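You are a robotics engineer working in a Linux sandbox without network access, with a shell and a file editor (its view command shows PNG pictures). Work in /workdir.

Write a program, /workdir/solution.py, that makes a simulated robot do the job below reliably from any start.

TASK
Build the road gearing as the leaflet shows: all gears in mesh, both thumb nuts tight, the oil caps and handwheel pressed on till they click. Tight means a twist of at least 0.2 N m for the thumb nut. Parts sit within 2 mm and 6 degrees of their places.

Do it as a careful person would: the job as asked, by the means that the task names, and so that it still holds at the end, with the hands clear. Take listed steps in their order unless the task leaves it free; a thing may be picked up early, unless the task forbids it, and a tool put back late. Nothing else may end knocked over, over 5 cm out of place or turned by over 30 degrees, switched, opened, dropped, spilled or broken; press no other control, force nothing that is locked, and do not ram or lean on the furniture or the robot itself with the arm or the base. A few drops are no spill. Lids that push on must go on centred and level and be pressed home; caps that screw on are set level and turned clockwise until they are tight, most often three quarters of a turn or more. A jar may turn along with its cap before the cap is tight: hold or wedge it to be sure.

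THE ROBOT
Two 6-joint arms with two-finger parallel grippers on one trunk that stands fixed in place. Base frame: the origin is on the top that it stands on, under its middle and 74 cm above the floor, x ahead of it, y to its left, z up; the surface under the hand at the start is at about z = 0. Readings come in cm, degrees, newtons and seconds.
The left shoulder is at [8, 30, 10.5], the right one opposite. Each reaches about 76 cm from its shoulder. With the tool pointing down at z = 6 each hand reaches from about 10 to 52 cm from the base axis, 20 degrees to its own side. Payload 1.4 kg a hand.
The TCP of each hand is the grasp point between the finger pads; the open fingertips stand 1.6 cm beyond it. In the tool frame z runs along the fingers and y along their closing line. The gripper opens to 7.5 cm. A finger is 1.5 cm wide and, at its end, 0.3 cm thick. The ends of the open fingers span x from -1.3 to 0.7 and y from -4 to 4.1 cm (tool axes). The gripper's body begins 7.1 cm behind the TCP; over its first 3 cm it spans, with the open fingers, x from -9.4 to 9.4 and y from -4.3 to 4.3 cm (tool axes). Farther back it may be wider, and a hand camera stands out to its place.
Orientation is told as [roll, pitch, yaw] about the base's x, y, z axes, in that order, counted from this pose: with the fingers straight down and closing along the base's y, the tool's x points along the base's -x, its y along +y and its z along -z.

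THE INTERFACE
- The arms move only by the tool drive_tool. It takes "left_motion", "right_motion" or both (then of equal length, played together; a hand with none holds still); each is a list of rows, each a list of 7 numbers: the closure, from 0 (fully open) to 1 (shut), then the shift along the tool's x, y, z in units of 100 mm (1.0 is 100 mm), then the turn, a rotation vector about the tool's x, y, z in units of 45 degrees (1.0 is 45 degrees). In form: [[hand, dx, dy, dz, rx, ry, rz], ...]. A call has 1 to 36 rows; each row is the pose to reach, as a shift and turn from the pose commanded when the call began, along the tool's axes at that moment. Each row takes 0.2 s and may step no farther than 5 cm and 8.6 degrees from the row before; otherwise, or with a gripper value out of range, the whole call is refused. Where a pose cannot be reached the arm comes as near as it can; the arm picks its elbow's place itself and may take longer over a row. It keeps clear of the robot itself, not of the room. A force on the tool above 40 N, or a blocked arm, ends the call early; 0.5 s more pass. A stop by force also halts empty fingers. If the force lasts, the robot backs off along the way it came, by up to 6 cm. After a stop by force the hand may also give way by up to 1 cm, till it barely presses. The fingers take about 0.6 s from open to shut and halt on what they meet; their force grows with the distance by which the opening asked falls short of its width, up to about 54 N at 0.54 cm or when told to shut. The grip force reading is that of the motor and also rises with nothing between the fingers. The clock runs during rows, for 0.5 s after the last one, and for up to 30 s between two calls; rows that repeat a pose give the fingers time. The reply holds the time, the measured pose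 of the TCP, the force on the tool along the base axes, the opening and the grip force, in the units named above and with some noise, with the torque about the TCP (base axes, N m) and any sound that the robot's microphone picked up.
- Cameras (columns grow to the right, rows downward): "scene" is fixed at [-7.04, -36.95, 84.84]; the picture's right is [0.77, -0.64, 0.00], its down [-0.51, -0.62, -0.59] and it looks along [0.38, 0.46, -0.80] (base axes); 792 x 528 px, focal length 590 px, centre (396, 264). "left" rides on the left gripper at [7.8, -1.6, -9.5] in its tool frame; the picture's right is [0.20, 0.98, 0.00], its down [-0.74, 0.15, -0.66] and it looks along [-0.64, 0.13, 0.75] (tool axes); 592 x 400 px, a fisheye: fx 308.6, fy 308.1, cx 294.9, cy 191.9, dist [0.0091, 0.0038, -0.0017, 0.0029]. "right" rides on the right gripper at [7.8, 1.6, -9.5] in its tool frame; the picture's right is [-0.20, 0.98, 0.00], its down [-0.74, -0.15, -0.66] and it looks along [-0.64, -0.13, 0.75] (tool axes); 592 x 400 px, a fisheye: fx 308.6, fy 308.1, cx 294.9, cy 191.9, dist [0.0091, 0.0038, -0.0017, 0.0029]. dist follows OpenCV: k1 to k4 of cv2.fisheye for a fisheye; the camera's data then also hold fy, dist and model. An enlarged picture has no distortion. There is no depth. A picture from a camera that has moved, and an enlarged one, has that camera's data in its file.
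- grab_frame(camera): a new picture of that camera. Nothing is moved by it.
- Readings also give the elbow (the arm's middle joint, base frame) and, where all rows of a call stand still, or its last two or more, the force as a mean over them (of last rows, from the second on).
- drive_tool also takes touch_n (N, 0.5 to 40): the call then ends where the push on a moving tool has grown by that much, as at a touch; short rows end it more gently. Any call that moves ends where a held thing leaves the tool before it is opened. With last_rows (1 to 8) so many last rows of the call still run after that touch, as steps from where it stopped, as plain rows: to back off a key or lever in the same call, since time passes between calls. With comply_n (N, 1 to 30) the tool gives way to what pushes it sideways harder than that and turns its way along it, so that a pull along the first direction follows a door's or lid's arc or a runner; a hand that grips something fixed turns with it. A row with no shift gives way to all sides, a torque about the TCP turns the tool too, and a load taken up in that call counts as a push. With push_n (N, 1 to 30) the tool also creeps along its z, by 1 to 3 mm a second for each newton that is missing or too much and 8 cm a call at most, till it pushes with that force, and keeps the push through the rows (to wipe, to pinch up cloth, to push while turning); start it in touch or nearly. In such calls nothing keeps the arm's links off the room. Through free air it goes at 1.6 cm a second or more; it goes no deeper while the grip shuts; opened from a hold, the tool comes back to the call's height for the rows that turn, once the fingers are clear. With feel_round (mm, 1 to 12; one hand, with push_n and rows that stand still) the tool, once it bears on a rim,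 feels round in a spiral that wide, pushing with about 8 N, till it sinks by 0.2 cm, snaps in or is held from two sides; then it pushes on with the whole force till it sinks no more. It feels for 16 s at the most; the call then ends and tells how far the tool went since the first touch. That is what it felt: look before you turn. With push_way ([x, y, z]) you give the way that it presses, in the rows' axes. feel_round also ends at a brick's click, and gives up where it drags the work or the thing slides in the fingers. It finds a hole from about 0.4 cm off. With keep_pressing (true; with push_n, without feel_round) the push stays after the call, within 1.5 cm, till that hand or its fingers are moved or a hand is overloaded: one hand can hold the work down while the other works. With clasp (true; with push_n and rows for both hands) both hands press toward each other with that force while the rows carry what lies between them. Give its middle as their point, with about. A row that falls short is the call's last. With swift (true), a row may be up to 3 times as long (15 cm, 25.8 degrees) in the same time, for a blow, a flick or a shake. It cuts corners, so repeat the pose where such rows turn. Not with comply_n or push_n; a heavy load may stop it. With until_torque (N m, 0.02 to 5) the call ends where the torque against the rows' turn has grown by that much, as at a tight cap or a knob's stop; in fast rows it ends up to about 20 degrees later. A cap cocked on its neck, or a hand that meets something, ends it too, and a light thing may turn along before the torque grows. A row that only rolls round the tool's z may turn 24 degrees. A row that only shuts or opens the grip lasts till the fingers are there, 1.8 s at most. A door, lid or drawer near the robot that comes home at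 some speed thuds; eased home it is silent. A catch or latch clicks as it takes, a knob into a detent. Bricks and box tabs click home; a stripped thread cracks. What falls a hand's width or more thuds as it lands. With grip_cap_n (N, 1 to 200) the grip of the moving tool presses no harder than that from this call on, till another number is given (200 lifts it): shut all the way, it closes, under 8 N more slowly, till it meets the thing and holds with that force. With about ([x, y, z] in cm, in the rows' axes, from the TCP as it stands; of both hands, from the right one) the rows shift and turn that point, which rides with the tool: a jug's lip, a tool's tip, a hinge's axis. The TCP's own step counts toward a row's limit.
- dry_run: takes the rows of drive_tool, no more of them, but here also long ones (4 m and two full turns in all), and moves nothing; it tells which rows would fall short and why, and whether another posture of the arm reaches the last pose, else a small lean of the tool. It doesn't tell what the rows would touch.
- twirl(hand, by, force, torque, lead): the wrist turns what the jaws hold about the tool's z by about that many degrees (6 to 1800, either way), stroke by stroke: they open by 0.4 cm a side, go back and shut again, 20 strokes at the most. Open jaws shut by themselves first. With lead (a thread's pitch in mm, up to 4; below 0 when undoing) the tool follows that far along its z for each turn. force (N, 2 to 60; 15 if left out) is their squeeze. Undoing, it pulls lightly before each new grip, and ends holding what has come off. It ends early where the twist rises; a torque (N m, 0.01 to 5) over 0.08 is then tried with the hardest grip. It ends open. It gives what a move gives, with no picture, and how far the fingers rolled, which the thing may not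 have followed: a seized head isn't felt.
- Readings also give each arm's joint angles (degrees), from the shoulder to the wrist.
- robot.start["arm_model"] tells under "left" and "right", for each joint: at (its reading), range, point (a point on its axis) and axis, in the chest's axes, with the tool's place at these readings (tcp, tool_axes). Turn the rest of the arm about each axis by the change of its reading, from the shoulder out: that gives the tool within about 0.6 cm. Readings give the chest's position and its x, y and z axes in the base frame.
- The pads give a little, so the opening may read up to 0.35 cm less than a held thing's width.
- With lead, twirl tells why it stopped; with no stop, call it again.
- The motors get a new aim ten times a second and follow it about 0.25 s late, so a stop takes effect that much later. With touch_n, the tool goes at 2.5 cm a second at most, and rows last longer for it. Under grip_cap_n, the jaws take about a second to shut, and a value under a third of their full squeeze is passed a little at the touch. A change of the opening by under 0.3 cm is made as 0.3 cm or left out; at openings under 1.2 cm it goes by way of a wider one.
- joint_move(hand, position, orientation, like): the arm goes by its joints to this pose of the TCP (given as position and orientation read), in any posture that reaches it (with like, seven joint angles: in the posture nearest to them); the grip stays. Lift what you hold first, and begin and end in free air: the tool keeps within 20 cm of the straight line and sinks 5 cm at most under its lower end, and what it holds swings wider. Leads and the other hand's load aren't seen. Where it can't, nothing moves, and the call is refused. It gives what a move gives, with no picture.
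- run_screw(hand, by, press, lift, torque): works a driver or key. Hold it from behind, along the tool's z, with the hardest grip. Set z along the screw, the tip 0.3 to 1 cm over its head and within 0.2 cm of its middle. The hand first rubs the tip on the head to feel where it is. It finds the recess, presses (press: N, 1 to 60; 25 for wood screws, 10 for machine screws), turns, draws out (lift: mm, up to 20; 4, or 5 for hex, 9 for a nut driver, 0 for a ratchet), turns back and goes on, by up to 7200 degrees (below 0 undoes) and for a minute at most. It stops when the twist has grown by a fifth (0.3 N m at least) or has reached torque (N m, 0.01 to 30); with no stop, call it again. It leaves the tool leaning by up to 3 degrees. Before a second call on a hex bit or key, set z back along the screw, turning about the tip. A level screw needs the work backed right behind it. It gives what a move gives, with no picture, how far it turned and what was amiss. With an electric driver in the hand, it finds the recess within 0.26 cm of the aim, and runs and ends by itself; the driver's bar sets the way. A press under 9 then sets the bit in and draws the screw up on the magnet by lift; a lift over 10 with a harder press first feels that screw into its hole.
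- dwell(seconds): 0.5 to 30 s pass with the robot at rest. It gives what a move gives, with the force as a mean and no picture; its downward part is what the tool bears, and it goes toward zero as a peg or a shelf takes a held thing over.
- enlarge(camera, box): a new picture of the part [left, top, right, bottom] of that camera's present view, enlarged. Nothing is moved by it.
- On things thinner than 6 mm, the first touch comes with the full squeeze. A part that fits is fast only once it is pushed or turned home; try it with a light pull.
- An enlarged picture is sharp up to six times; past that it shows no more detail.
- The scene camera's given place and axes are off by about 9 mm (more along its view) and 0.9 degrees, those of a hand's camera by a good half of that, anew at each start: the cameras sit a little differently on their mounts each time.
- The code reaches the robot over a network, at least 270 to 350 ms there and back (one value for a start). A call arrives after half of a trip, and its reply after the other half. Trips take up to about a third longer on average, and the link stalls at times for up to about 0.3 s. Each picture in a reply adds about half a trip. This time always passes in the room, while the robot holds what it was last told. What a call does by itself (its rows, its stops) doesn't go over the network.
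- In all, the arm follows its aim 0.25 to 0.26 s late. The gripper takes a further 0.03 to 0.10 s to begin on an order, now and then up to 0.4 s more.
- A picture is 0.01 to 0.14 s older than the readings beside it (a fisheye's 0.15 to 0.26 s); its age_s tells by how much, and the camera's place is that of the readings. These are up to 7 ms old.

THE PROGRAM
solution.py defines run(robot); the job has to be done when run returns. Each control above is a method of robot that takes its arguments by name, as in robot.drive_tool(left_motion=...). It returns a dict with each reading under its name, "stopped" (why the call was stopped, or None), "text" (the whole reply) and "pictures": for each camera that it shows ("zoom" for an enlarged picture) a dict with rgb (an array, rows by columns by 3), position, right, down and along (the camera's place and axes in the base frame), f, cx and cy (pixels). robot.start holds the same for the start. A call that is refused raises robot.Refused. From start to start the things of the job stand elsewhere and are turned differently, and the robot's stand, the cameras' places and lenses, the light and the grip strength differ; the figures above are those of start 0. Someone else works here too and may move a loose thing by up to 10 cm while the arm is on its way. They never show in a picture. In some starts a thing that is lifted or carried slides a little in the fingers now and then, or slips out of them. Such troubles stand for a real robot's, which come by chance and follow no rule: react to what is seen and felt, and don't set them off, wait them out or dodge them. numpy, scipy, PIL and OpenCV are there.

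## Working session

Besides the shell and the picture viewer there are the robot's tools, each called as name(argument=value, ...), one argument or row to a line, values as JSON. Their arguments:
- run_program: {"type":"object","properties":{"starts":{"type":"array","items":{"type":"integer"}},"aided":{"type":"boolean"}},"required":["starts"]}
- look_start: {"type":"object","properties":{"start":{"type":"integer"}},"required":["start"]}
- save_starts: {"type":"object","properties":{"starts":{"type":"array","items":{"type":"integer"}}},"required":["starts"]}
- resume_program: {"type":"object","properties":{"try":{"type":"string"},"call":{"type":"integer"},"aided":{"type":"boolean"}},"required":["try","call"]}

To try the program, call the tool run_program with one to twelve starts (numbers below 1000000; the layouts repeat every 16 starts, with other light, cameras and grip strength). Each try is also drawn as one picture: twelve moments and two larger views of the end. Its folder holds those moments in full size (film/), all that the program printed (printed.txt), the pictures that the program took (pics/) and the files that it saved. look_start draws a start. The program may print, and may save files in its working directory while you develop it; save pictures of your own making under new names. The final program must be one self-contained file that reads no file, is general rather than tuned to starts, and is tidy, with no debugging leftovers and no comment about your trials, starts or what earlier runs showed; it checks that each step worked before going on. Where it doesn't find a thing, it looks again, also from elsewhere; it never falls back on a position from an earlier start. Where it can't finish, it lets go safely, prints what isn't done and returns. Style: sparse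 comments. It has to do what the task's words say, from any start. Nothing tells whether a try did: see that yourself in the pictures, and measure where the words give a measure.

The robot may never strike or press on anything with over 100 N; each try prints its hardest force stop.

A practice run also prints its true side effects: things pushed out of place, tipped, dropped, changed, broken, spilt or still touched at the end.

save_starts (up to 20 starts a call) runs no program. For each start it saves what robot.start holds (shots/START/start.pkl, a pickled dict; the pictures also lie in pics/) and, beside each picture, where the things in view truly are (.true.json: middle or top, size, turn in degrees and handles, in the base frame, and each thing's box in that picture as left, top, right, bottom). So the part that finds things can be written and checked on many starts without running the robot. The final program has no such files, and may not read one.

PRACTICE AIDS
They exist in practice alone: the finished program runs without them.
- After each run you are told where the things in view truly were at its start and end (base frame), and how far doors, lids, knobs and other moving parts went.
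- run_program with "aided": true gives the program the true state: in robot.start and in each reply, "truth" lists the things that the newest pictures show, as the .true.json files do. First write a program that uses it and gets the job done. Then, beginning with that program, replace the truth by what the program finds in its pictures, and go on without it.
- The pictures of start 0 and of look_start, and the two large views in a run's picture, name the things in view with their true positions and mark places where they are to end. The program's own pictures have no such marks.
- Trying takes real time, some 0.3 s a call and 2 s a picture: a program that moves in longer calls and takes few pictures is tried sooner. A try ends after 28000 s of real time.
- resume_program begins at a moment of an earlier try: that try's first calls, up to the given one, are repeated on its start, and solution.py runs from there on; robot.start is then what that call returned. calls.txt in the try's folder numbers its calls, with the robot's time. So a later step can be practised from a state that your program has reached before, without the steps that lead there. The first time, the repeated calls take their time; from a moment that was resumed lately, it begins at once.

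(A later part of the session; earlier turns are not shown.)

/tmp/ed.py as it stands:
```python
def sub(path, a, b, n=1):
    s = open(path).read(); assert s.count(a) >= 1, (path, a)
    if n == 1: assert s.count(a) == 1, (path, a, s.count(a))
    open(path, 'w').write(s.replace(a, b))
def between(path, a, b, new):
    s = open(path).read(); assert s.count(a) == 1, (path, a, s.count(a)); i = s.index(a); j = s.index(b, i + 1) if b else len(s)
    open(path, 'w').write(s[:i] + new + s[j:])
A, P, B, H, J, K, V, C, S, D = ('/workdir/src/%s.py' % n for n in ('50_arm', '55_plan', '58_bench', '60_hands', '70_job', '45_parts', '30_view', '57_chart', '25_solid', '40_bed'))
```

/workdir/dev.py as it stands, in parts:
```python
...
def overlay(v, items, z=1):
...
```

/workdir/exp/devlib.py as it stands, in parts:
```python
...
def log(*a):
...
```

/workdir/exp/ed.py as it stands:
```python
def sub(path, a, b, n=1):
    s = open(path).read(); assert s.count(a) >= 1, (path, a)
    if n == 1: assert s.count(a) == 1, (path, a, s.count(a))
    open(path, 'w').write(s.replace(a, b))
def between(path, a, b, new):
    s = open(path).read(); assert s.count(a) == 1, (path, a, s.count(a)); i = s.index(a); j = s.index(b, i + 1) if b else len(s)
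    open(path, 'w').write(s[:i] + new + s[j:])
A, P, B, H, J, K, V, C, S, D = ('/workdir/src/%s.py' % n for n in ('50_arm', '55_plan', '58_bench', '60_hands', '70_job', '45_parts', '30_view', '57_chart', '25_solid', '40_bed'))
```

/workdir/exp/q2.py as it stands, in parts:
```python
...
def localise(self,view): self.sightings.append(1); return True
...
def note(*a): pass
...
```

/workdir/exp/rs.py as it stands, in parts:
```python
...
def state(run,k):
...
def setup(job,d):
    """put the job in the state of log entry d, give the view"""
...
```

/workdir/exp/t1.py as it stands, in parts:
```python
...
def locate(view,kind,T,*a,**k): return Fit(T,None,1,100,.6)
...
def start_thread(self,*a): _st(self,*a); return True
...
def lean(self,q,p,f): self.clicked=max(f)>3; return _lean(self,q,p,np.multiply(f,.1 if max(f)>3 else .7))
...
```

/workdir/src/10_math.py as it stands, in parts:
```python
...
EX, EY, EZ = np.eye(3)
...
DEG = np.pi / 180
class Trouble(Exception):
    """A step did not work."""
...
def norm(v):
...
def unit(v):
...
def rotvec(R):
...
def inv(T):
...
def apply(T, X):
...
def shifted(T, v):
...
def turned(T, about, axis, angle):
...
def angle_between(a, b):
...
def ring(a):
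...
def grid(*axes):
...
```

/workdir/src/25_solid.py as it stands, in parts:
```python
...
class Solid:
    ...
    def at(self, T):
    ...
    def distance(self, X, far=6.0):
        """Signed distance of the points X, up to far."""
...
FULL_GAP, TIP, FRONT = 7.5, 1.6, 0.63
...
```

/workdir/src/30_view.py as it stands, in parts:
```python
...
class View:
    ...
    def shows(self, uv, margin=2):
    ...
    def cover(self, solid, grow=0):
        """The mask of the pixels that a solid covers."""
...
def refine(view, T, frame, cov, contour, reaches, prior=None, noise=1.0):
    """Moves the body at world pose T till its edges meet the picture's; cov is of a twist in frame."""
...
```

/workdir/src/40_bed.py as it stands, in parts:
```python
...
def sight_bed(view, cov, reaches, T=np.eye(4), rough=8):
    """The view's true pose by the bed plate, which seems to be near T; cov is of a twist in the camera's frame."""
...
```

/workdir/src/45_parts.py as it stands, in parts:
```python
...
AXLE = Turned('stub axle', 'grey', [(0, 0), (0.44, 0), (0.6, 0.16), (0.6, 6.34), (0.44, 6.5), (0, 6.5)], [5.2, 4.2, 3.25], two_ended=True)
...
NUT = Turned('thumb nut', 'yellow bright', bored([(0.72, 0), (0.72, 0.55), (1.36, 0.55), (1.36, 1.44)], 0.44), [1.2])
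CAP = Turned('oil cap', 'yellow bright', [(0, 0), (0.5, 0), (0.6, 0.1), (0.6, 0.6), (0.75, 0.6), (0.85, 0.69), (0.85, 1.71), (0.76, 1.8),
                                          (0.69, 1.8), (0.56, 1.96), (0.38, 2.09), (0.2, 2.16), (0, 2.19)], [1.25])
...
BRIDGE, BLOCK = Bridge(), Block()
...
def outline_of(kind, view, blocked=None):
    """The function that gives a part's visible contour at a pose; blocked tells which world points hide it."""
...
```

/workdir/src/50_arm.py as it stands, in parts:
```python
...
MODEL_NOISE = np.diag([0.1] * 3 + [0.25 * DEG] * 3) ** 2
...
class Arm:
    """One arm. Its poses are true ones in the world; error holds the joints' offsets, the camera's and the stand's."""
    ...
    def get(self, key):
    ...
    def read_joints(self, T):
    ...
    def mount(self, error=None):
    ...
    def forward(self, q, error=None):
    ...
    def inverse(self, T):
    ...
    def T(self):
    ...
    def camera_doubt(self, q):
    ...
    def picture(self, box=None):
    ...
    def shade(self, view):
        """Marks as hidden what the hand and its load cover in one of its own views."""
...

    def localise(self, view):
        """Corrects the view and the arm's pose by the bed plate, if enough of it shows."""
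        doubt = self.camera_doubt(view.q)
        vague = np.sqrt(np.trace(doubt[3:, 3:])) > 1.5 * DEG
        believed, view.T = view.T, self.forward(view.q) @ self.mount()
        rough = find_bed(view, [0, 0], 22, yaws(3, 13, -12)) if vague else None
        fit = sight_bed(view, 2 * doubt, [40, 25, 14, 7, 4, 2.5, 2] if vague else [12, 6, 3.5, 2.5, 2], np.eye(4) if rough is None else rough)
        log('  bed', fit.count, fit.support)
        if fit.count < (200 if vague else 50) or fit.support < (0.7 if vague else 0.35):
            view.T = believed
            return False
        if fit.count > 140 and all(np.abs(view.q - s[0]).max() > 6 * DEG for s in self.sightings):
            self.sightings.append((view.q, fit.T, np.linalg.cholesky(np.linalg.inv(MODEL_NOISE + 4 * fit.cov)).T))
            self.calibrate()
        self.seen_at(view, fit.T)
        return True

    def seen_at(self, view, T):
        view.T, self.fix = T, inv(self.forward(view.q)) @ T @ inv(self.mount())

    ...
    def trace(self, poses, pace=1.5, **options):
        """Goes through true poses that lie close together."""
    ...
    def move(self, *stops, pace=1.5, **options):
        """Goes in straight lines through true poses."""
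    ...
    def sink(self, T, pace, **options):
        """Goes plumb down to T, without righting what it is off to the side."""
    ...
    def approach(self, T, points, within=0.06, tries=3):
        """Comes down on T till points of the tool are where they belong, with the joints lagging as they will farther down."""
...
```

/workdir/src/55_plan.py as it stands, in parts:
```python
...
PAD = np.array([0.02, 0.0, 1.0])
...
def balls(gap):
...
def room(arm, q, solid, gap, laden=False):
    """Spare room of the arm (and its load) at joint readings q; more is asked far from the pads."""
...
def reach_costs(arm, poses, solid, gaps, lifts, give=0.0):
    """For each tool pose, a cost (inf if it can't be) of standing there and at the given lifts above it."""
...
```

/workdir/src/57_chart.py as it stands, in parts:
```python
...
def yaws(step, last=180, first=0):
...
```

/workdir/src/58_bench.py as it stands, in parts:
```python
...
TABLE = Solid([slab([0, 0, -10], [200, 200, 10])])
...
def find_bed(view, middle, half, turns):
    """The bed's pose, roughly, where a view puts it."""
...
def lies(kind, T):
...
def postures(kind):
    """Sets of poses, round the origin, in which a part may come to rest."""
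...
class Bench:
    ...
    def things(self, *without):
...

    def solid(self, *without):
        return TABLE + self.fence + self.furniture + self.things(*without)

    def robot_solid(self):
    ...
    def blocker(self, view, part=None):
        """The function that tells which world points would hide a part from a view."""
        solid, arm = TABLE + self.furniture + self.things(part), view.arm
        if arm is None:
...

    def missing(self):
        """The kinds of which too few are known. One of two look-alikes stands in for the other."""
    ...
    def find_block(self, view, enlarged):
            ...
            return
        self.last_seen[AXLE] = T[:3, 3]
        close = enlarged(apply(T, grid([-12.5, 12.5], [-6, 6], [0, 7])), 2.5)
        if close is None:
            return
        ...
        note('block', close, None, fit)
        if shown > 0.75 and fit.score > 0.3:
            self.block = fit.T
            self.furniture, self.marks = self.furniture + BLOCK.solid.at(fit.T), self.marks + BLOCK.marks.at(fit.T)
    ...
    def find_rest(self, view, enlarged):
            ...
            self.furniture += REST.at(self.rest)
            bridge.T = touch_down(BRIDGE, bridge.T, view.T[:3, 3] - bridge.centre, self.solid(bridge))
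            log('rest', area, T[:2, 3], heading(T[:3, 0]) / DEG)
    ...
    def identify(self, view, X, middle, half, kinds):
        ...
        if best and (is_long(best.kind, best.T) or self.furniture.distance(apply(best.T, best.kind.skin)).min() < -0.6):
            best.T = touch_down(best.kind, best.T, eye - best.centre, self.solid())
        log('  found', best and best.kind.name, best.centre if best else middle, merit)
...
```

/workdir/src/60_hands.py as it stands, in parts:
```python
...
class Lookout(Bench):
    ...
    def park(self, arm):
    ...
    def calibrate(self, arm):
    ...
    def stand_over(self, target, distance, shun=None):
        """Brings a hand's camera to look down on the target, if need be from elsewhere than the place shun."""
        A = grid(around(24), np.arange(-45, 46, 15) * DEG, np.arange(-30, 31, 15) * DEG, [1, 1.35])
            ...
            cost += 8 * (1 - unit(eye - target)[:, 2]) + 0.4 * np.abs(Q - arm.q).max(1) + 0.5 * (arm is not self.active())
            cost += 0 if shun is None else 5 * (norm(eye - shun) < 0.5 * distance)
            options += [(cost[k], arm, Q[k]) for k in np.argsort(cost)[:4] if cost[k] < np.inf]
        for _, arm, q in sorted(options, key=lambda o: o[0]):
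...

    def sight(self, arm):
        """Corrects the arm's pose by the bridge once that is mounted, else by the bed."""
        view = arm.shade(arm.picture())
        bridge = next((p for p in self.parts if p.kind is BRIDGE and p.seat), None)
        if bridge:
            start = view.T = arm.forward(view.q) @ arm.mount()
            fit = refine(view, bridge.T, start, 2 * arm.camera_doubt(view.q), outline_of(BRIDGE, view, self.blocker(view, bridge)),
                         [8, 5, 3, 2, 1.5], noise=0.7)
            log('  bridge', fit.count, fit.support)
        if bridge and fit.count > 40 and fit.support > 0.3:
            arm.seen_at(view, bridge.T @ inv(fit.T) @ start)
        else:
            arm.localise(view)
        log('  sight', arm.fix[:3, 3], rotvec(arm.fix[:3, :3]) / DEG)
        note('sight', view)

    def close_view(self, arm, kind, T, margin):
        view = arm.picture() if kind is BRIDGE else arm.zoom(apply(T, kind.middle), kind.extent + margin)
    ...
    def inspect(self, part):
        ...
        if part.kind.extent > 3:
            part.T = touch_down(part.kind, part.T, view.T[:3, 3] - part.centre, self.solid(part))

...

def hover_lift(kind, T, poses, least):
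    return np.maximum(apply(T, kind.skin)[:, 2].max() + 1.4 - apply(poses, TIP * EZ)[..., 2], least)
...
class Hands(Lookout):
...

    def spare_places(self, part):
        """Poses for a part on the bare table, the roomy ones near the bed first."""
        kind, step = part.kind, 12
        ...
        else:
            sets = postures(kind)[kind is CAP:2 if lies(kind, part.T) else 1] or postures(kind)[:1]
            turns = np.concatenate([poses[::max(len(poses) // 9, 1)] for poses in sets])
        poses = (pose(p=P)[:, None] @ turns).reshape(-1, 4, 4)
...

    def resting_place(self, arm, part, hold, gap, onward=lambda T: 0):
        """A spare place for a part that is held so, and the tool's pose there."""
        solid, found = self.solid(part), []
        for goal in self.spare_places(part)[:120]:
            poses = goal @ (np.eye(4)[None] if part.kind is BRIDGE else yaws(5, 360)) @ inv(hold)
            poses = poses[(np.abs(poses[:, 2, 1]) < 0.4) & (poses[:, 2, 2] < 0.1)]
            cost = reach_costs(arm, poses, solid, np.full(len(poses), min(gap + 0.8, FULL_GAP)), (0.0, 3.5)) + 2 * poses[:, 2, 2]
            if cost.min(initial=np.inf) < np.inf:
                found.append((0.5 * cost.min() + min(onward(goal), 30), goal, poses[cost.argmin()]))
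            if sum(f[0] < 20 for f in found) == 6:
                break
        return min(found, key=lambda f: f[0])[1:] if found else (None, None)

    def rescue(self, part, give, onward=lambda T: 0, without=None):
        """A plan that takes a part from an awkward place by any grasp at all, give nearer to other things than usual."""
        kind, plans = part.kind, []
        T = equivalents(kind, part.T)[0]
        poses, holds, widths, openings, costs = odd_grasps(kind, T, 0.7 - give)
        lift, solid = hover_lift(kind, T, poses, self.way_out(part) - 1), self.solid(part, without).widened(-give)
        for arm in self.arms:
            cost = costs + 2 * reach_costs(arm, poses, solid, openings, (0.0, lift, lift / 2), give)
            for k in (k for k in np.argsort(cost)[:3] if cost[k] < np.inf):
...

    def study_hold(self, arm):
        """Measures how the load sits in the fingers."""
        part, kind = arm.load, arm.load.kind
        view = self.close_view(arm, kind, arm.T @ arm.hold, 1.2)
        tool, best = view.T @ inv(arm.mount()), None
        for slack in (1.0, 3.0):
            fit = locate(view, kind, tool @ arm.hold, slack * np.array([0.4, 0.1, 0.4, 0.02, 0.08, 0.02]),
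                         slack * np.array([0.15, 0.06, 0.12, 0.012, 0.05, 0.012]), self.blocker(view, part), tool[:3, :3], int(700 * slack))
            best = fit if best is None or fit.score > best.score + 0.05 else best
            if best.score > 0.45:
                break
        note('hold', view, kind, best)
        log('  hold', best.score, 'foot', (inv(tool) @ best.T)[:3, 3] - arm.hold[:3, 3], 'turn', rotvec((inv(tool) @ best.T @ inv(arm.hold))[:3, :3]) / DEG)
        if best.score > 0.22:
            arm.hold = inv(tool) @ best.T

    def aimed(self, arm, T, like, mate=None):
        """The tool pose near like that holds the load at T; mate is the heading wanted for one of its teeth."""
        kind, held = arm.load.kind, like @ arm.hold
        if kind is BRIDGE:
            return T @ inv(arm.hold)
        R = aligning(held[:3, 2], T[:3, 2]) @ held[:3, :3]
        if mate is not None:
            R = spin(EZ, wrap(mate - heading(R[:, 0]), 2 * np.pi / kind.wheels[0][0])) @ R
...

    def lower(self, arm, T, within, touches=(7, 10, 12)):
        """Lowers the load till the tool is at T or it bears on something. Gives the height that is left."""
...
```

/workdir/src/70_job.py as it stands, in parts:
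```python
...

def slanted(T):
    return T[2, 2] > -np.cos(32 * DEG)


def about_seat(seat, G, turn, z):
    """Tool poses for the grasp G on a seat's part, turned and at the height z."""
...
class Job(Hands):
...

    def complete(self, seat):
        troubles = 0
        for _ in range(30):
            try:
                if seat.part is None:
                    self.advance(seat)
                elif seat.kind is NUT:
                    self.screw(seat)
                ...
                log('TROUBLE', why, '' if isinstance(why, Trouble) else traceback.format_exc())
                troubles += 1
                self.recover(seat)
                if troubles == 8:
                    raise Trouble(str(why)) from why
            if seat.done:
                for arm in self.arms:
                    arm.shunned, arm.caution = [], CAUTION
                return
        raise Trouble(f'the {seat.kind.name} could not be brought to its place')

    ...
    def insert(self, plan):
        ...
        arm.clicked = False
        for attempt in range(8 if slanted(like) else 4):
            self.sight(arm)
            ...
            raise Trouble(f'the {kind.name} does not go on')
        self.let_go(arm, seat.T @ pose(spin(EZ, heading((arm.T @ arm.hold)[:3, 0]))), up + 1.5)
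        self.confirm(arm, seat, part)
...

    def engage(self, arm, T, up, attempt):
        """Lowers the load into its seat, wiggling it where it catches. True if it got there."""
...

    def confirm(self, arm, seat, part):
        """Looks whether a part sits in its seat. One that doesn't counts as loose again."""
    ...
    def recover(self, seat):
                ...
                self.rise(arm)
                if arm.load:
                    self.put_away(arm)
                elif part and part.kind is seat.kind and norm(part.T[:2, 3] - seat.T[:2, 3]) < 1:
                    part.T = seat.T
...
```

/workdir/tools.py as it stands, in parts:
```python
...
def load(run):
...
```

```bash
cd /workdir && cp -r src bak/src_d && ./py - <<'EOF'
from ed import *
# ground without the fence
sub(B,'''    def solid(self, *without):
        return TABLE + self.fence + self.furniture + self.things(*without)
''','''    def ground(self, *without):
        return TABLE + self.furniture + self.things(*without)

    def solid(self, *without):
        return self.ground(*without) + self.fence
''')
sub(B,"solid, arm = TABLE + self.furniture + self.things(part), view.arm","solid, arm = self.ground(part), view.arm")
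sub(B,"view.T[:3, 3] - bridge.centre, self.solid(bridge))","view.T[:3, 3] - bridge.centre, self.ground(bridge))")
sub(B,"eye - best.centre, self.solid())","eye - best.centre, self.ground())")
sub(H,"view.T[:3, 3] - part.centre, self.solid(part))","view.T[:3, 3] - part.centre, self.ground(part))")
sub(B,'''        self.last_seen[AXLE] = T[:3, 3]
        close = enlarged(apply(T, grid([-12.5, 12.5], [-6, 6], [0, 7])), 2.5)
''','''        close = enlarged(apply(T, grid([-12.5, 12.5], [-6, 6], [0, 7])), 2.5)
''')
sub(B,'''        if shown > 0.75 and fit.score > 0.3:
''','''        if fit.score > 0.3 or AXLE not in self.last_seen:
            self.last_seen[AXLE] = T[:3, 3]
        if shown > 0.75 and fit.score > 0.3:
''')
# sight: bed, then bridge
between(A,'''    def localise(self, view):''','''    def seen_at(''','''    def localise(self, view):
        """Corrects the view and the arm's pose by the bed plate, if enough of it shows. Gives the doubt that is left."""
        doubt = 2 * self.camera_doubt(view.q)
        vague = np.sqrt(np.trace(doubt[3:, 3:])) > 2.1 * DEG
        believed, view.T = view.T, self.forward(view.q) @ self.mount()
        rough = find_bed(view, [0, 0], 22, yaws(3, 13, -12)) if vague else None
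        fit = sight_bed(view, doubt, [40, 25, 14, 7, 4, 2.5, 2] if vague else [12, 6, 3.5, 2.5, 2], np.eye(4) if rough is None else rough)
        log('  bed', fit.count, fit.support)
        if fit.count < (200 if vague else 20) or fit.support < (0.7 if vague else 0.5 if fit.count < 50 else 0.35):
            view.T = believed
            return doubt
        if fit.count > 140 and all(np.abs(view.q - s[0]).max() > 6 * DEG for s in self.sightings):
            self.sightings.append((view.q, fit.T, np.linalg.cholesky(np.linalg.inv(MODEL_NOISE + 4 * fit.cov)).T))
            self.calibrate()
        self.seen_at(view, fit.T)
        return 4 * fit.cov

''')
between(H,'''    def sight(self, arm):''','''    def close_view(''','''    def sight(self, arm):
        """Corrects the arm's pose by the bed, and by the bridge too once that is mounted."""
        view = arm.shade(arm.picture())
        bridge, hand = next((p for p in self.parts if p.kind is BRIDGE and p.seat), None), view.hidden
        if bridge:
            view.hidden = hand | view.cover(self.things(), 2)
        doubt = arm.localise(view) + np.diag([0.04] * 3 + [0.002] * 3) ** 2
        if bridge:
            view.hidden = hand
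            fit = refine(view, bridge.T, view.T, doubt, outline_of(BRIDGE, view, self.blocker(view, bridge)), [4, 3, 2, 1.5], noise=0.7)
            log('  bridge', fit.count, fit.support)
            if fit.count > 30 and fit.support > 0.4:
                arm.seen_at(view, bridge.T @ inv(fit.T) @ view.T)
        log('  sight', arm.fix[:3, 3], rotvec(arm.fix[:3, :3]) / DEG)
        note('sight', view)

''')
between(H,'''    def study_hold(self, arm):''','''    def aimed(''','''    def study_hold(self, arm):
        """Measures how the load sits in the fingers, in which it may have slid or swung. False if it can't be made out."""
        part, kind = arm.load, arm.load.kind
        view = self.close_view(arm, kind, arm.T @ arm.hold, 1.8)
        tool, blocked = view.T @ inv(arm.mount()), self.blocker(view, part)
        held, across = tool @ arm.hold, tool[:3, 1]

        def fit_from(T, swing=0.08):
            return locate(view, kind, T, [0.4, 0.1, 0.4, 0.02, swing, 0.02], [0.15, 0.06, 0.12, 0.012, 0.6 * swing, 0.012], blocked, tool[:3, :3])
        best, down = fit_from(held), unit(across[2] * across - EZ)
        slid = [shifted(held, d * down) for d in (0.7, 1.4, 2.1, -0.7)]
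        swung = [turned(S, apply(tool, PAD), across, a * DEG) for S in (held, slid[0]) for a in (-13, 13, -27, 27, -42, 42)]
        for starts, swing, good in ((slid, 0.08, 0.56), (swung, 0.14, 0.46)):
            if best.score < good:
                rival = max((fit_from(T, swing) for T in starts), key=lambda fit: fit.score)
                best = rival if rival.score > best.score + 0.04 else best
        note('hold', view, kind, best)
        log('  hold', best.score, 'foot', (inv(tool) @ best.T)[:3, 3] - arm.hold[:3, 3], 'turn', rotvec((inv(tool) @ best.T @ inv(arm.hold))[:3, :3]) / DEG)
        if best.score > 0.3:
            arm.hold = inv(tool) @ best.T
        return best.score > 0.3

''')
EOF
cat > exp/b13.py <<'EOF'
import sys, dev
from exp.rs import *
ims=[];labs=[]
def test(run,i):
    d=L[i]; v=setup(job,d); arm=v.arm
    job.close_view=lambda *a: v
    arm.mount=lambda e=None: d['mount']
    got=[]; dev.note=lambda tag,view,kind,fit: got.append(fit); dev.log=lambda *a: None
    Arm.T=property(lambda s: d['tool'])
    t=time.time(); job.study_hold(arm); f=got[0]; kind=arm.load.kind
    moved=norm(apply(f.T,kind.middle)-apply(d['fit'],kind.middle))
    if moved>.15 or f.score<.5 or '-v' in sys.argv: print(run,i,kind.name,round(d['score'],2),'->',round(f.score,2),'moved',round(moved,2),'tilt',round(angle_between(f.T[:3,2],d['fit'][:3,2])/DEG),round(time.time()-t,1))
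    if moved>.15 or f.score<.4:
        ims.append(cv2.resize(overlay(v,[apply(f.T,outline_of(kind,v)(f.T).X)]),(360,360),interpolation=cv2.INTER_AREA)); labs.append(f'{run[4:]} {i} {f.score:.2f}')
for run in sys.argv[1].split():
    L=load('/workdir/runs/'+run); job=state(run,0)
    for i,d in enumerate(L):
        if d['tag']=='hold' and d['load']:
            if any(p[0]==d['load'] and not p[2] for p in d['parts']): test(run,i)
sheet(ims[:20],5,'a',None,labs)
EOF
timeout 550 ./py exp/b13.py "022_start6 022_start10 022_start0 022_start7" | head -50
```

```text
022_start6 114 stub axle 0.41 -> 0.58 moved 1.41 tilt 1 0.3
022_start6 116 stub axle 0.43 -> 0.56 moved 0.59 tilt 12 0.4
022_start10 142 bearing bridge 0.48 -> 0.48 moved 0.01 tilt 0 0.2
022_start10 202 oil cap 0.25 -> 0.5 moved 0.2 tilt 41 1.3
022_start10 204 oil cap 0.26 -> 0.5 moved 0.13 tilt 40 1.3
022_start10 206 oil cap 0.29 -> 0.49 moved 1.11 tilt 21 1.3
022_start0 133 bearing bridge 0.48 -> 0.48 moved 0.05 tilt 0 0.2
022_start0 176 oil cap 0.5 -> 0.5 moved 0.01 tilt 0 0.3
022_start0 187 oil cap 0.24 -> 0.17 moved 0.18 tilt 6 1.5
022_start7 139 bearing bridge 0.5 -> 0.5 moved 0.0 tilt 0 0.2
022_start7 205 oil cap 0.37 -> 0.73 moved 0.44 tilt 25 1.2
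022_start7 214 oil cap 0.29 -> 0.55 moved 1.08 tilt 37 1.3
022_start7 216 oil cap 0.31 -> 0.36 moved 0.61 tilt 36 1.4
022_start7 218 oil cap 0.28 -> 0.33 moved 2.53 tilt 8 1.4
022_start7 220 oil cap 0.27 -> 0.45 moved 0.26 tilt 39 1.4
022_start7 222 oil cap 0.24 -> 0.43 moved 0.27 tilt 39 1.4
022_start7 224 oil cap 0.24 -> 0.48 moved 0.34 tilt 36 1.4
022_start7 226 oil cap 0.22 -> 0.47 moved 0.34 tilt 37 1.4
022_start7 228 oil cap 0.26 -> 0.48 moved 0.39 tilt 36 1.4
```

View /workdir/v/a.png

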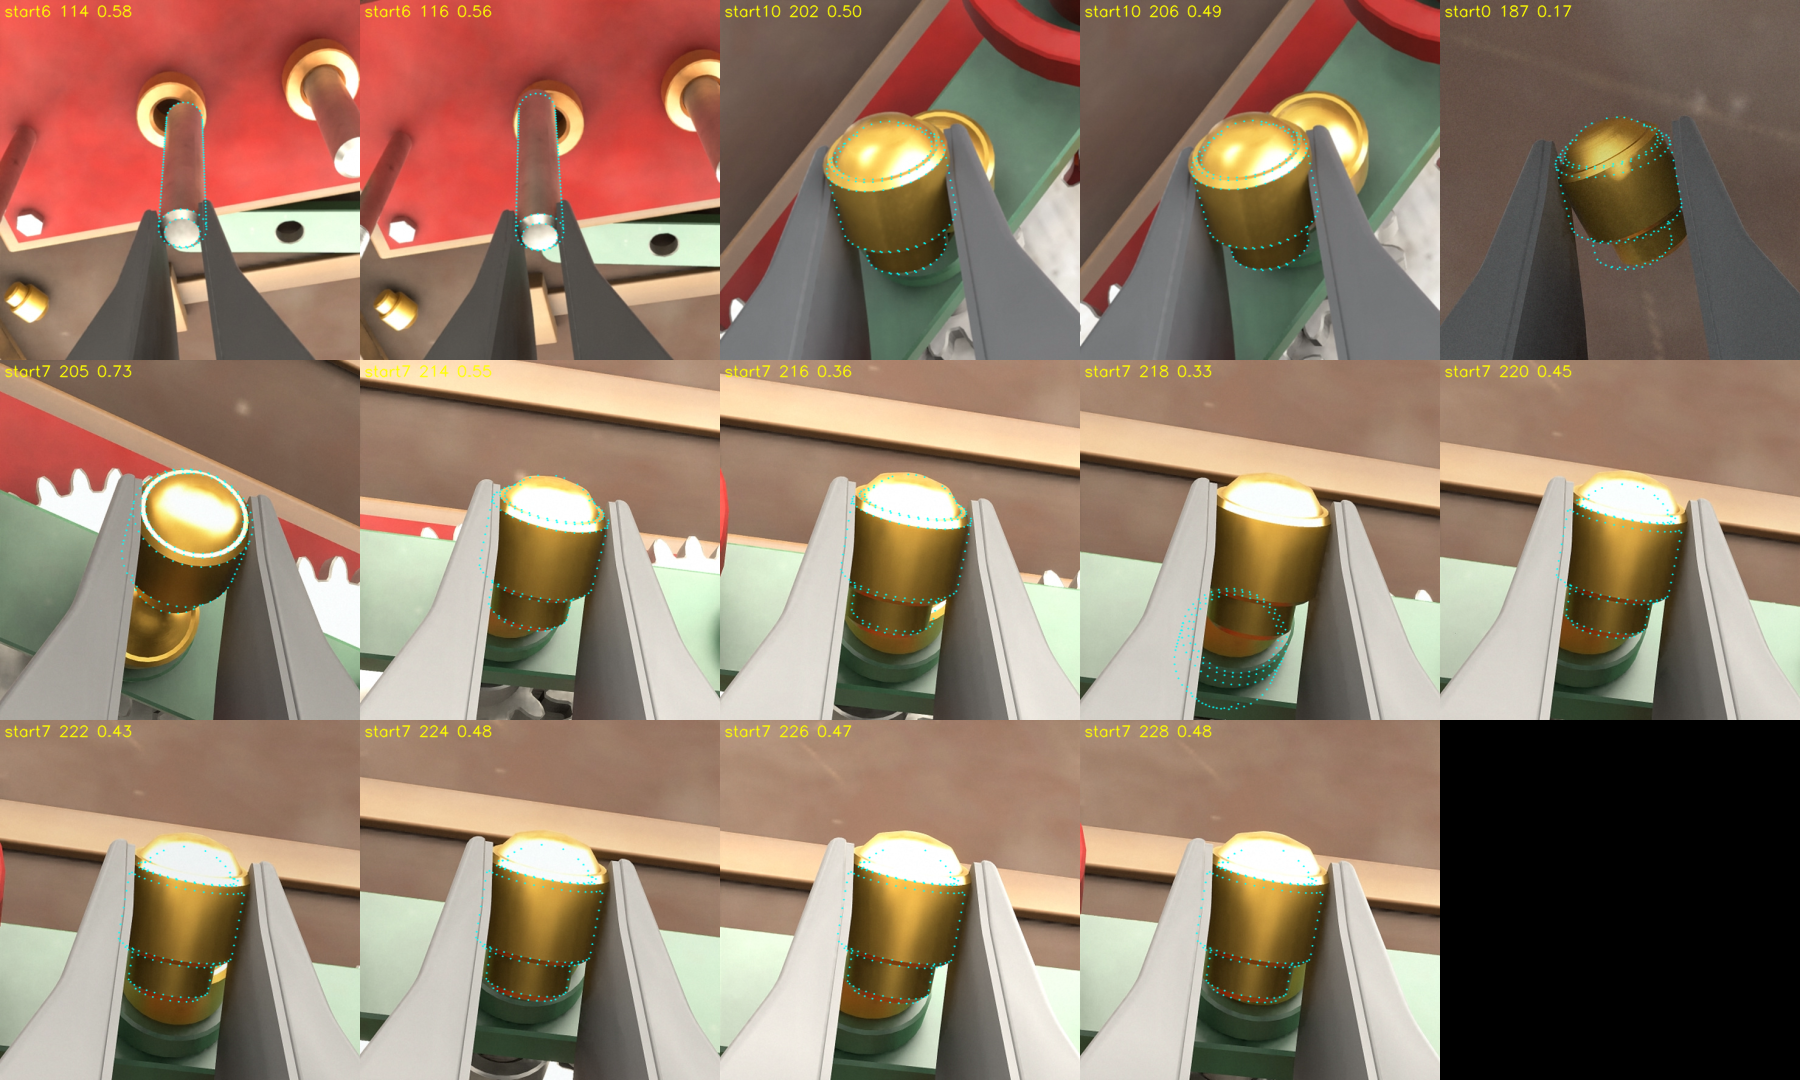

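```bash
cd /workdir && ./py - <<'EOF'
from ed import *
sub(H,'''                rival = max((fit_from(T, swing) for T in starts), key=lambda fit: fit.score)
                best = rival if rival.score > best.score + 0.04 else best
''','''                fits = [fit_from(T, swing) for T in starts]
                fits = [fit for fit in fits if fit.score > best.score + 0.04 and kind.solid.at(fit.T).distance(apply(tool, TIP * EZ)) < 0.3]
                best = max([best, *fits], key=lambda fit: fit.score)
''')
sub(H,'''            cost += 0 if shun is None else 5 * (norm(eye - shun) < 0.5 * distance)
''','''            if shun is not None:
                cost += 5 * (norm(eye - shun) < 0.5 * distance) + 4 * (unit(eye - target)[:, 2] > 0.96)
''')
sub(H,'''"""Brings a hand's camera to look down on the target, if need be from elsewhere than the place shun."""''',
      '''"""Brings a hand's camera to look down on the target; with shun, aslant and from elsewhere than that place."""''')
sub(H,'''    def spare_places(self, part):
        """Poses for a part on the bare table, the roomy ones near the bed first."""''','''    def spare_places(self, part, any_way=False):
        """Poses for a part on the bare table, the roomy ones near the bed first."""''')
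sub(H,'''            sets = postures(kind)[kind is CAP:2 if lies(kind, part.T) else 1] or postures(kind)[:1]
''','''            sets = postures(kind)[:2]
            if not any_way:
                sets = sets[:1] if not lies(kind, part.T) else sets[kind is CAP:]
''')
between(H,'''    def resting_place(''','''    def rescue(''','''    def resting_place(self, arm, part, hold, gap, onward=lambda T: 0):
        """A spare place for a part that is held so, and the tool's pose there."""
        kind, gap, solid, found = part.kind, min(gap + 0.8, FULL_GAP), self.solid(part), []
        hand, spins = balls(gap), np.eye(4)[None] if kind is BRIDGE else yaws(5, 360)

        def options():
            for goal in self.spare_places(part, True)[:1500]:
                poses = goal @ spins @ inv(hold)
                poses = poses[(np.abs(poses[:, 2, 1]) < 0.4) & (poses[:, 2, 2] < 0.1)]
                poses = poses[(apply(poses, hand[:, :3])[..., 2] > hand[:, 3]).all(1)]
                if len(poses):
                    yield goal, poses
        for goal, poses in itertools.islice(options(), 150):
            cost = reach_costs(arm, poses, solid, np.full(len(poses), gap), (0.0, 3.5)) + 2 * poses[:, 2, 2]
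            if cost.min() < np.inf:
                found.append((0.5 * cost.min() + min(onward(goal), 30) + 2 * (lies(kind, goal) != (kind is CAP)), goal, poses[cost.argmin()]))
            if sum(f[0] < 20 for f in found) == 6:
                break
        return min(found, key=lambda f: f[0])[1:] if found else (None, None)

''')
sub(H,'''    def lower(self, arm, T, within''','''    def line_up(self, arm, T, points):
        """Brings points of the tool to their places at T by sight, since the joints' play doesn't show in their readings."""
        for _ in range(4):
            arm.approach(T, points)
            self.sight(arm)
            off = apply(arm.T, points) - apply(T, points)
            log('  at', off)
            if norm(off[:, :2]).max() < (0.07 if slanted(T) else 0.1) or off[:, 2].max() > 0.45:
                break
        return off[:, 2].max() < 0.45

    def lower(self, arm, T, within''')
sub(J,'''def slanted(T):
    return T[2, 2] > -np.cos(32 * DEG)


''','')
sub(H,'''def hover_lift(''','''def slanted(T):
    return T[2, 2] > -np.cos(32 * DEG)


def hover_lift(''')
sub(J,'''                if seat.part is None:
                    self.advance(seat)
''','''                if self.laden():
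                    self.put_away(self.laden())
                elif seat.part is None:
                    self.advance(seat)
''')
sub(J,'''    def complete(self, seat):
''','''    def laden(self):
        return next((arm for arm in self.arms if arm.load), None)

    def complete(self, seat):
''')
sub(J,"        for _ in range(30):\n            try:","        for _ in range(40):\n            try:")
sub(J,'''                troubles += 1
                self.recover(seat)
                if troubles == 8:
''','''                troubles += 3 if seat.kind in self.missing() and 'found' in str(why) else 1
                self.recover(seat)
                if troubles >= 12:
''')
between(J,'''        for attempt in range(8 if slanted(like) else 4):''','''        self.let_go(arm, seat.T @''','''        for attempt in range(10 if slanted(like) else 5):
            self.sight(arm)
            made_out = self.study_hold(arm)
            T = self.aimed(arm, seat.T, like, mate)
            if not made_out or not room(arm, arm.inverse(T)[None], self.solid(), arm.gap)[0] > -0.35:
                raise Trouble(f'the {kind.name} has shifted too far in the fingers')
            if slanted(like) and attempt > 1:
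                T = shifted(T, 0.06 * attempt ** 0.5 * ring(2.4 * attempt))
            if self.line_up(arm, shifted(T, (up + 0.35) * EZ), apply(arm.hold, points)):
                if self.start_thread(arm, seat, T, start - end, attempt) if kind is NUT else self.engage(arm, seat, T, attempt):
                    break
            arm.move(shifted(T, max(up + 0.9, (arm.T - T)[2, 3] + 0.5) * EZ), pace=1.0, learn=0)
        else:
            raise Trouble(f'the {kind.name} does not go on')
''')
between(J,'''    def engage(self''','''    def confirm(''','''    def engage(self, arm, seat, T, attempt):
        """Lowers the load into its seat, wiggling it where it catches. True if it got there."""
        up = seat.entry - seat.z
        within = min(0.67 * up, 0.42)
        if slanted(T):
            off = self.peck(arm, shifted(T, up * EZ))
            if off[2] > -min(0.3 * up, 0.45) or norm(off[:2]) > 0.4:
                return False
            T = shifted(T, off * [1, 1, 0])
        left = self.lower(arm, T, within)
        for radius in (0.25 + 0.05 * attempt, 0.35 + 0.05 * attempt):
            if within < left < up + 0.5:
                self.wiggle(arm, shifted(T, (left - 0.35) * EZ), radius)
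                left = self.lower(arm, T, within)
        if left <= within and up < 2:
            # The hand may also have sunk because the part gave way in the fingers.
            self.study_hold(arm)
            off = (arm.T @ arm.hold - seat.T)[:3, 3]
            return norm(off[:2]) < 0.5 and off[2] < within + 0.35
        return left <= within

    def peck(self, arm, T):
        """Pushes the load plumb down at T, where a slanted hand would else slide off. Gives how far from there it ends."""
        arm.sink(shifted(T, -0.2 * EZ), 0.25, learn=0)
        log('  touch', ((arm.T - T) @ arm.hold)[:3, 3], arm.get('contact_force'))
        arm.lean(arm.read_joints(arm.command), arm.hold[:3, 3], np.minimum(np.arange(1, 9) * 0.45, 2.7))
        log('  peck', ((arm.T - T) @ arm.hold)[:3, 3], arm.get('contact_force'))
        return ((arm.T - T) @ arm.hold)[:3, 3]

''')
sub(J,'''                if arm.load:
                    self.put_away(arm)
                elif part and part.kind is seat.kind''','''                if arm.load:
                    continue
                if part and part.kind is seat.kind''')
sub(J,'''        for arm in self.arms:
            with contextlib.suppress(Trouble, ValueError, self.robot.Refused):
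                self.park(arm)
''','''        for arm in self.arms * 3:
            with contextlib.suppress(Trouble, ValueError, self.robot.Refused):
                if arm.load:
                    self.put_away(arm)
                self.park(arm)
''')
EOF
grep -n "def recover" -A26 src/70_job.py; cat exp/t1.py | head -80
```

```text
302:    def recover(self, seat):
303-        """Gets the hands free and clear after a step that went wrong."""
304-        for arm in self.arms:
305-            with contextlib.suppress(Trouble, ValueError, self.robot.Refused):
306-                part, arm.load = arm.load, None
307-                if part:
308-                    arm.grip(0)
309-                    part.T = arm.T @ arm.hold
310-                if part and arm.gap > arm.held_gap - 0.5:
311-                    arm.load = part
312-                elif arm.opening == 0:
313-                    arm.grip(arm.gap + 1.2)
314-                self.rise(arm)
315-                if arm.load:
316-                    continue
317-                if part and part.kind is seat.kind and norm(part.T[:2, 3] - seat.T[:2, 3]) < 1:
318-                    part.T = seat.T
319-                    self.confirm(arm, seat, part)
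320-                elif part:
321-                    self.forget(part)
322-
323-    def build(self):
324-        try:
325-            if self.cells is None:
326-                self.survey()
327-            for seat in self.seats:
328-                if not seat.done:
# mock run of the whole job with vision stubbed out by the truth
import sys,os; from mock import make
from lay import things as _things
D=f'/tmp/mk{os.getpid()}'; os.makedirs(D,exist_ok=True); os.chdir(D)
G=globals(); exec(compile(open('/workdir/solution.py').read(),'/workdir/solution.py','exec'),G)
LIMIT[0]=1e9
def locate(view,kind,T,*a,**k): return Fit(T,None,1,100,.6)
def tooth_phase(*a): return 0,1
Lookout.sight=lambda *a:None
def note(*a): pass
def checkpoint(*a): pass
def truth(s):
    L=_things(s); y0=max(t['centre'][1] for t in L if t['name']=='pillar')+21.95 if sum(t['name']=='pillar' for t in L)==2 else {5:4.4}.get(s,-.6 if s in(4,6,9,11,14,15) else 9.4)
    y0={5:4.4}.get(s,-.6 if s in(4,6,9,11,14,15) else 9.4); out=[]
    extra=pickle.load(open(f'/workdir/runs/016_start{s}/scene.pkl','rb'))['views'][0]['reply']['truth'] if os.path.exists(f'/workdir/runs/016_start{s}') else []
    for t in L+extra:
        k=KINDS_BY_NAME[t['name']]; c=np.add(t['centre'],[-25.5,-y0-.05,0])
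        if k in(AXLE,PILLAR) or any(p.kind is k and norm(c-p.centre)<1.2 for p in out): continue
        if k is BRIDGE: T=pose(spin(EZ,(t['yaw']+90)*DEG),[c[0],c[1],t['foot_top_z'][0]])
        elif t['tilt']>20: T=pose(spin(EZ,t['yaw']*DEG)@spin(EY,t['tilt']*DEG),c)@pose(p=-k.middle)
        else: T=pose(p=[c[0],c[1],t['foot_top_z'][0]])
        out.append(Part(k,T))
    return out,y0
def survey(self):
    self.parts,y0=truth(S)
    for a in self.arms: a.station=pose(p=[-25.5,-y0,0])
    B=self.block=pose(p=[7.5,-25.4,0]); self.rest=pose(p=[11,.45,0])
    self.furniture=BED+BLOCK.solid.at(B)+REST.at(self.rest)+LEAFLET.at(pose(p=[24.5,.6,0]))
    self.parts+=[Part(k,pose(p=p)) for k,f in((AXLE,BLOCK.axles),(PILLAR,BLOCK.pillars)) for p in apply(B,f)]
    if WHEEL in self.missing(): self.parts.append(Part(WHEEL,pose(p=[17,-28.9,2])))
    rng=np.random.default_rng(S)
    for _ in range(200):
        for k in self.missing():
            T=pose(p=[rng.uniform(-15,22),rng.uniform(-38,30),0])@postures(k)[k is CAP][rng.integers(len(postures(k)[k is CAP]))]
            if (self.furniture+self.things()+stand_solid(self.arms[0])+stand_solid(self.arms[1])).distance(apply(T,k.skin)).min()>1.5: self.parts.append(Part(k,T)); log('INVENTED',k.name)
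    m=np.arange(-256,257)*.25; self.cells=np.stack([*np.meshgrid(m,m),np.zeros((513,513))],-1)
    self.bare=self.in_range(self.cells)&((self.furniture+self.things()).distance(self.cells+.1*EZ)>.5)
    self.set_fence(); self.mind_each_other()
    for a in self.arms: a.travel([a.inverse(tool_pose(a.T[:3,3]+[-8,0,3],0,-5*DEG)),self.stance(a)])
Lookout.survey=survey
def search(self,kind): raise SystemExit('search '+kind.name)
Lookout.search=search
_grip=Arm.grip
def grip(self,opening,squeeze=None):
    R=self.robot.r; R.width[self.name]=0
    if opening==0: R.width[self.name]=WIDTH[0]-.1
    R.r[self.name+'_moment']=[0,0,.4*(squeeze==200)]
    return _grip(self,opening,squeeze)
Arm.grip=grip; WIDTH=[0]
_f=Hands.fetch
def fetch(self,plan): WIDTH[0]=plan.width; return _f(self,plan)
Hands.fetch=fetch
_st=Job.start_thread
def start_thread(self,*a): _st(self,*a); return True
Job.start_thread=start_thread
_tr=Arm.trace; N=[0]
def atrace(self,*a,**k):
    r=_tr(self,*a,**k)
    if 'until_torque' in k:
        N[0]+=1
        if N[0]%11==0: return 'torque'
    return r
Arm.trace=atrace
_sc=Job.screw
def screw(self,seat): WIDTH[0]=2.72; N[0]=0; _sc(self,seat)
Job.screw=screw
_lean=Arm.lean
def lean(self,q,p,f): self.clicked=max(f)>3; return _lean(self,q,p,np.multiply(f,.1 if max(f)>3 else .7))
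Arm.lean=lean
_plan=Hands.plan
def plan(self,parts,seat):
    r=_plan(self,parts,seat)
    if r is None:
        Pk(open(f'/tmp/noplan_{S}.pkl','wb')).dump(self)
        for p in parts:
            g=grasps_of(p.kind); so=self.solid(p)
            log('WHY',p.kind.name,p.centre,'axis',p.T[:3,2],'takes',[(w.arm.name,sorted(set(g.pitch[w.cost<np.inf].tolist()))) for w in self.takes(p,so)],'puts',[(a.name,sorted(set(g.pitch[way_to_hold(a,p.kind,seat.T,so,seat.entry-seat.z+1.5,.8).cost<np.inf].tolist()))) for a in self.arms])
    return r
Hands.plan=plan
_fr=find_route
```

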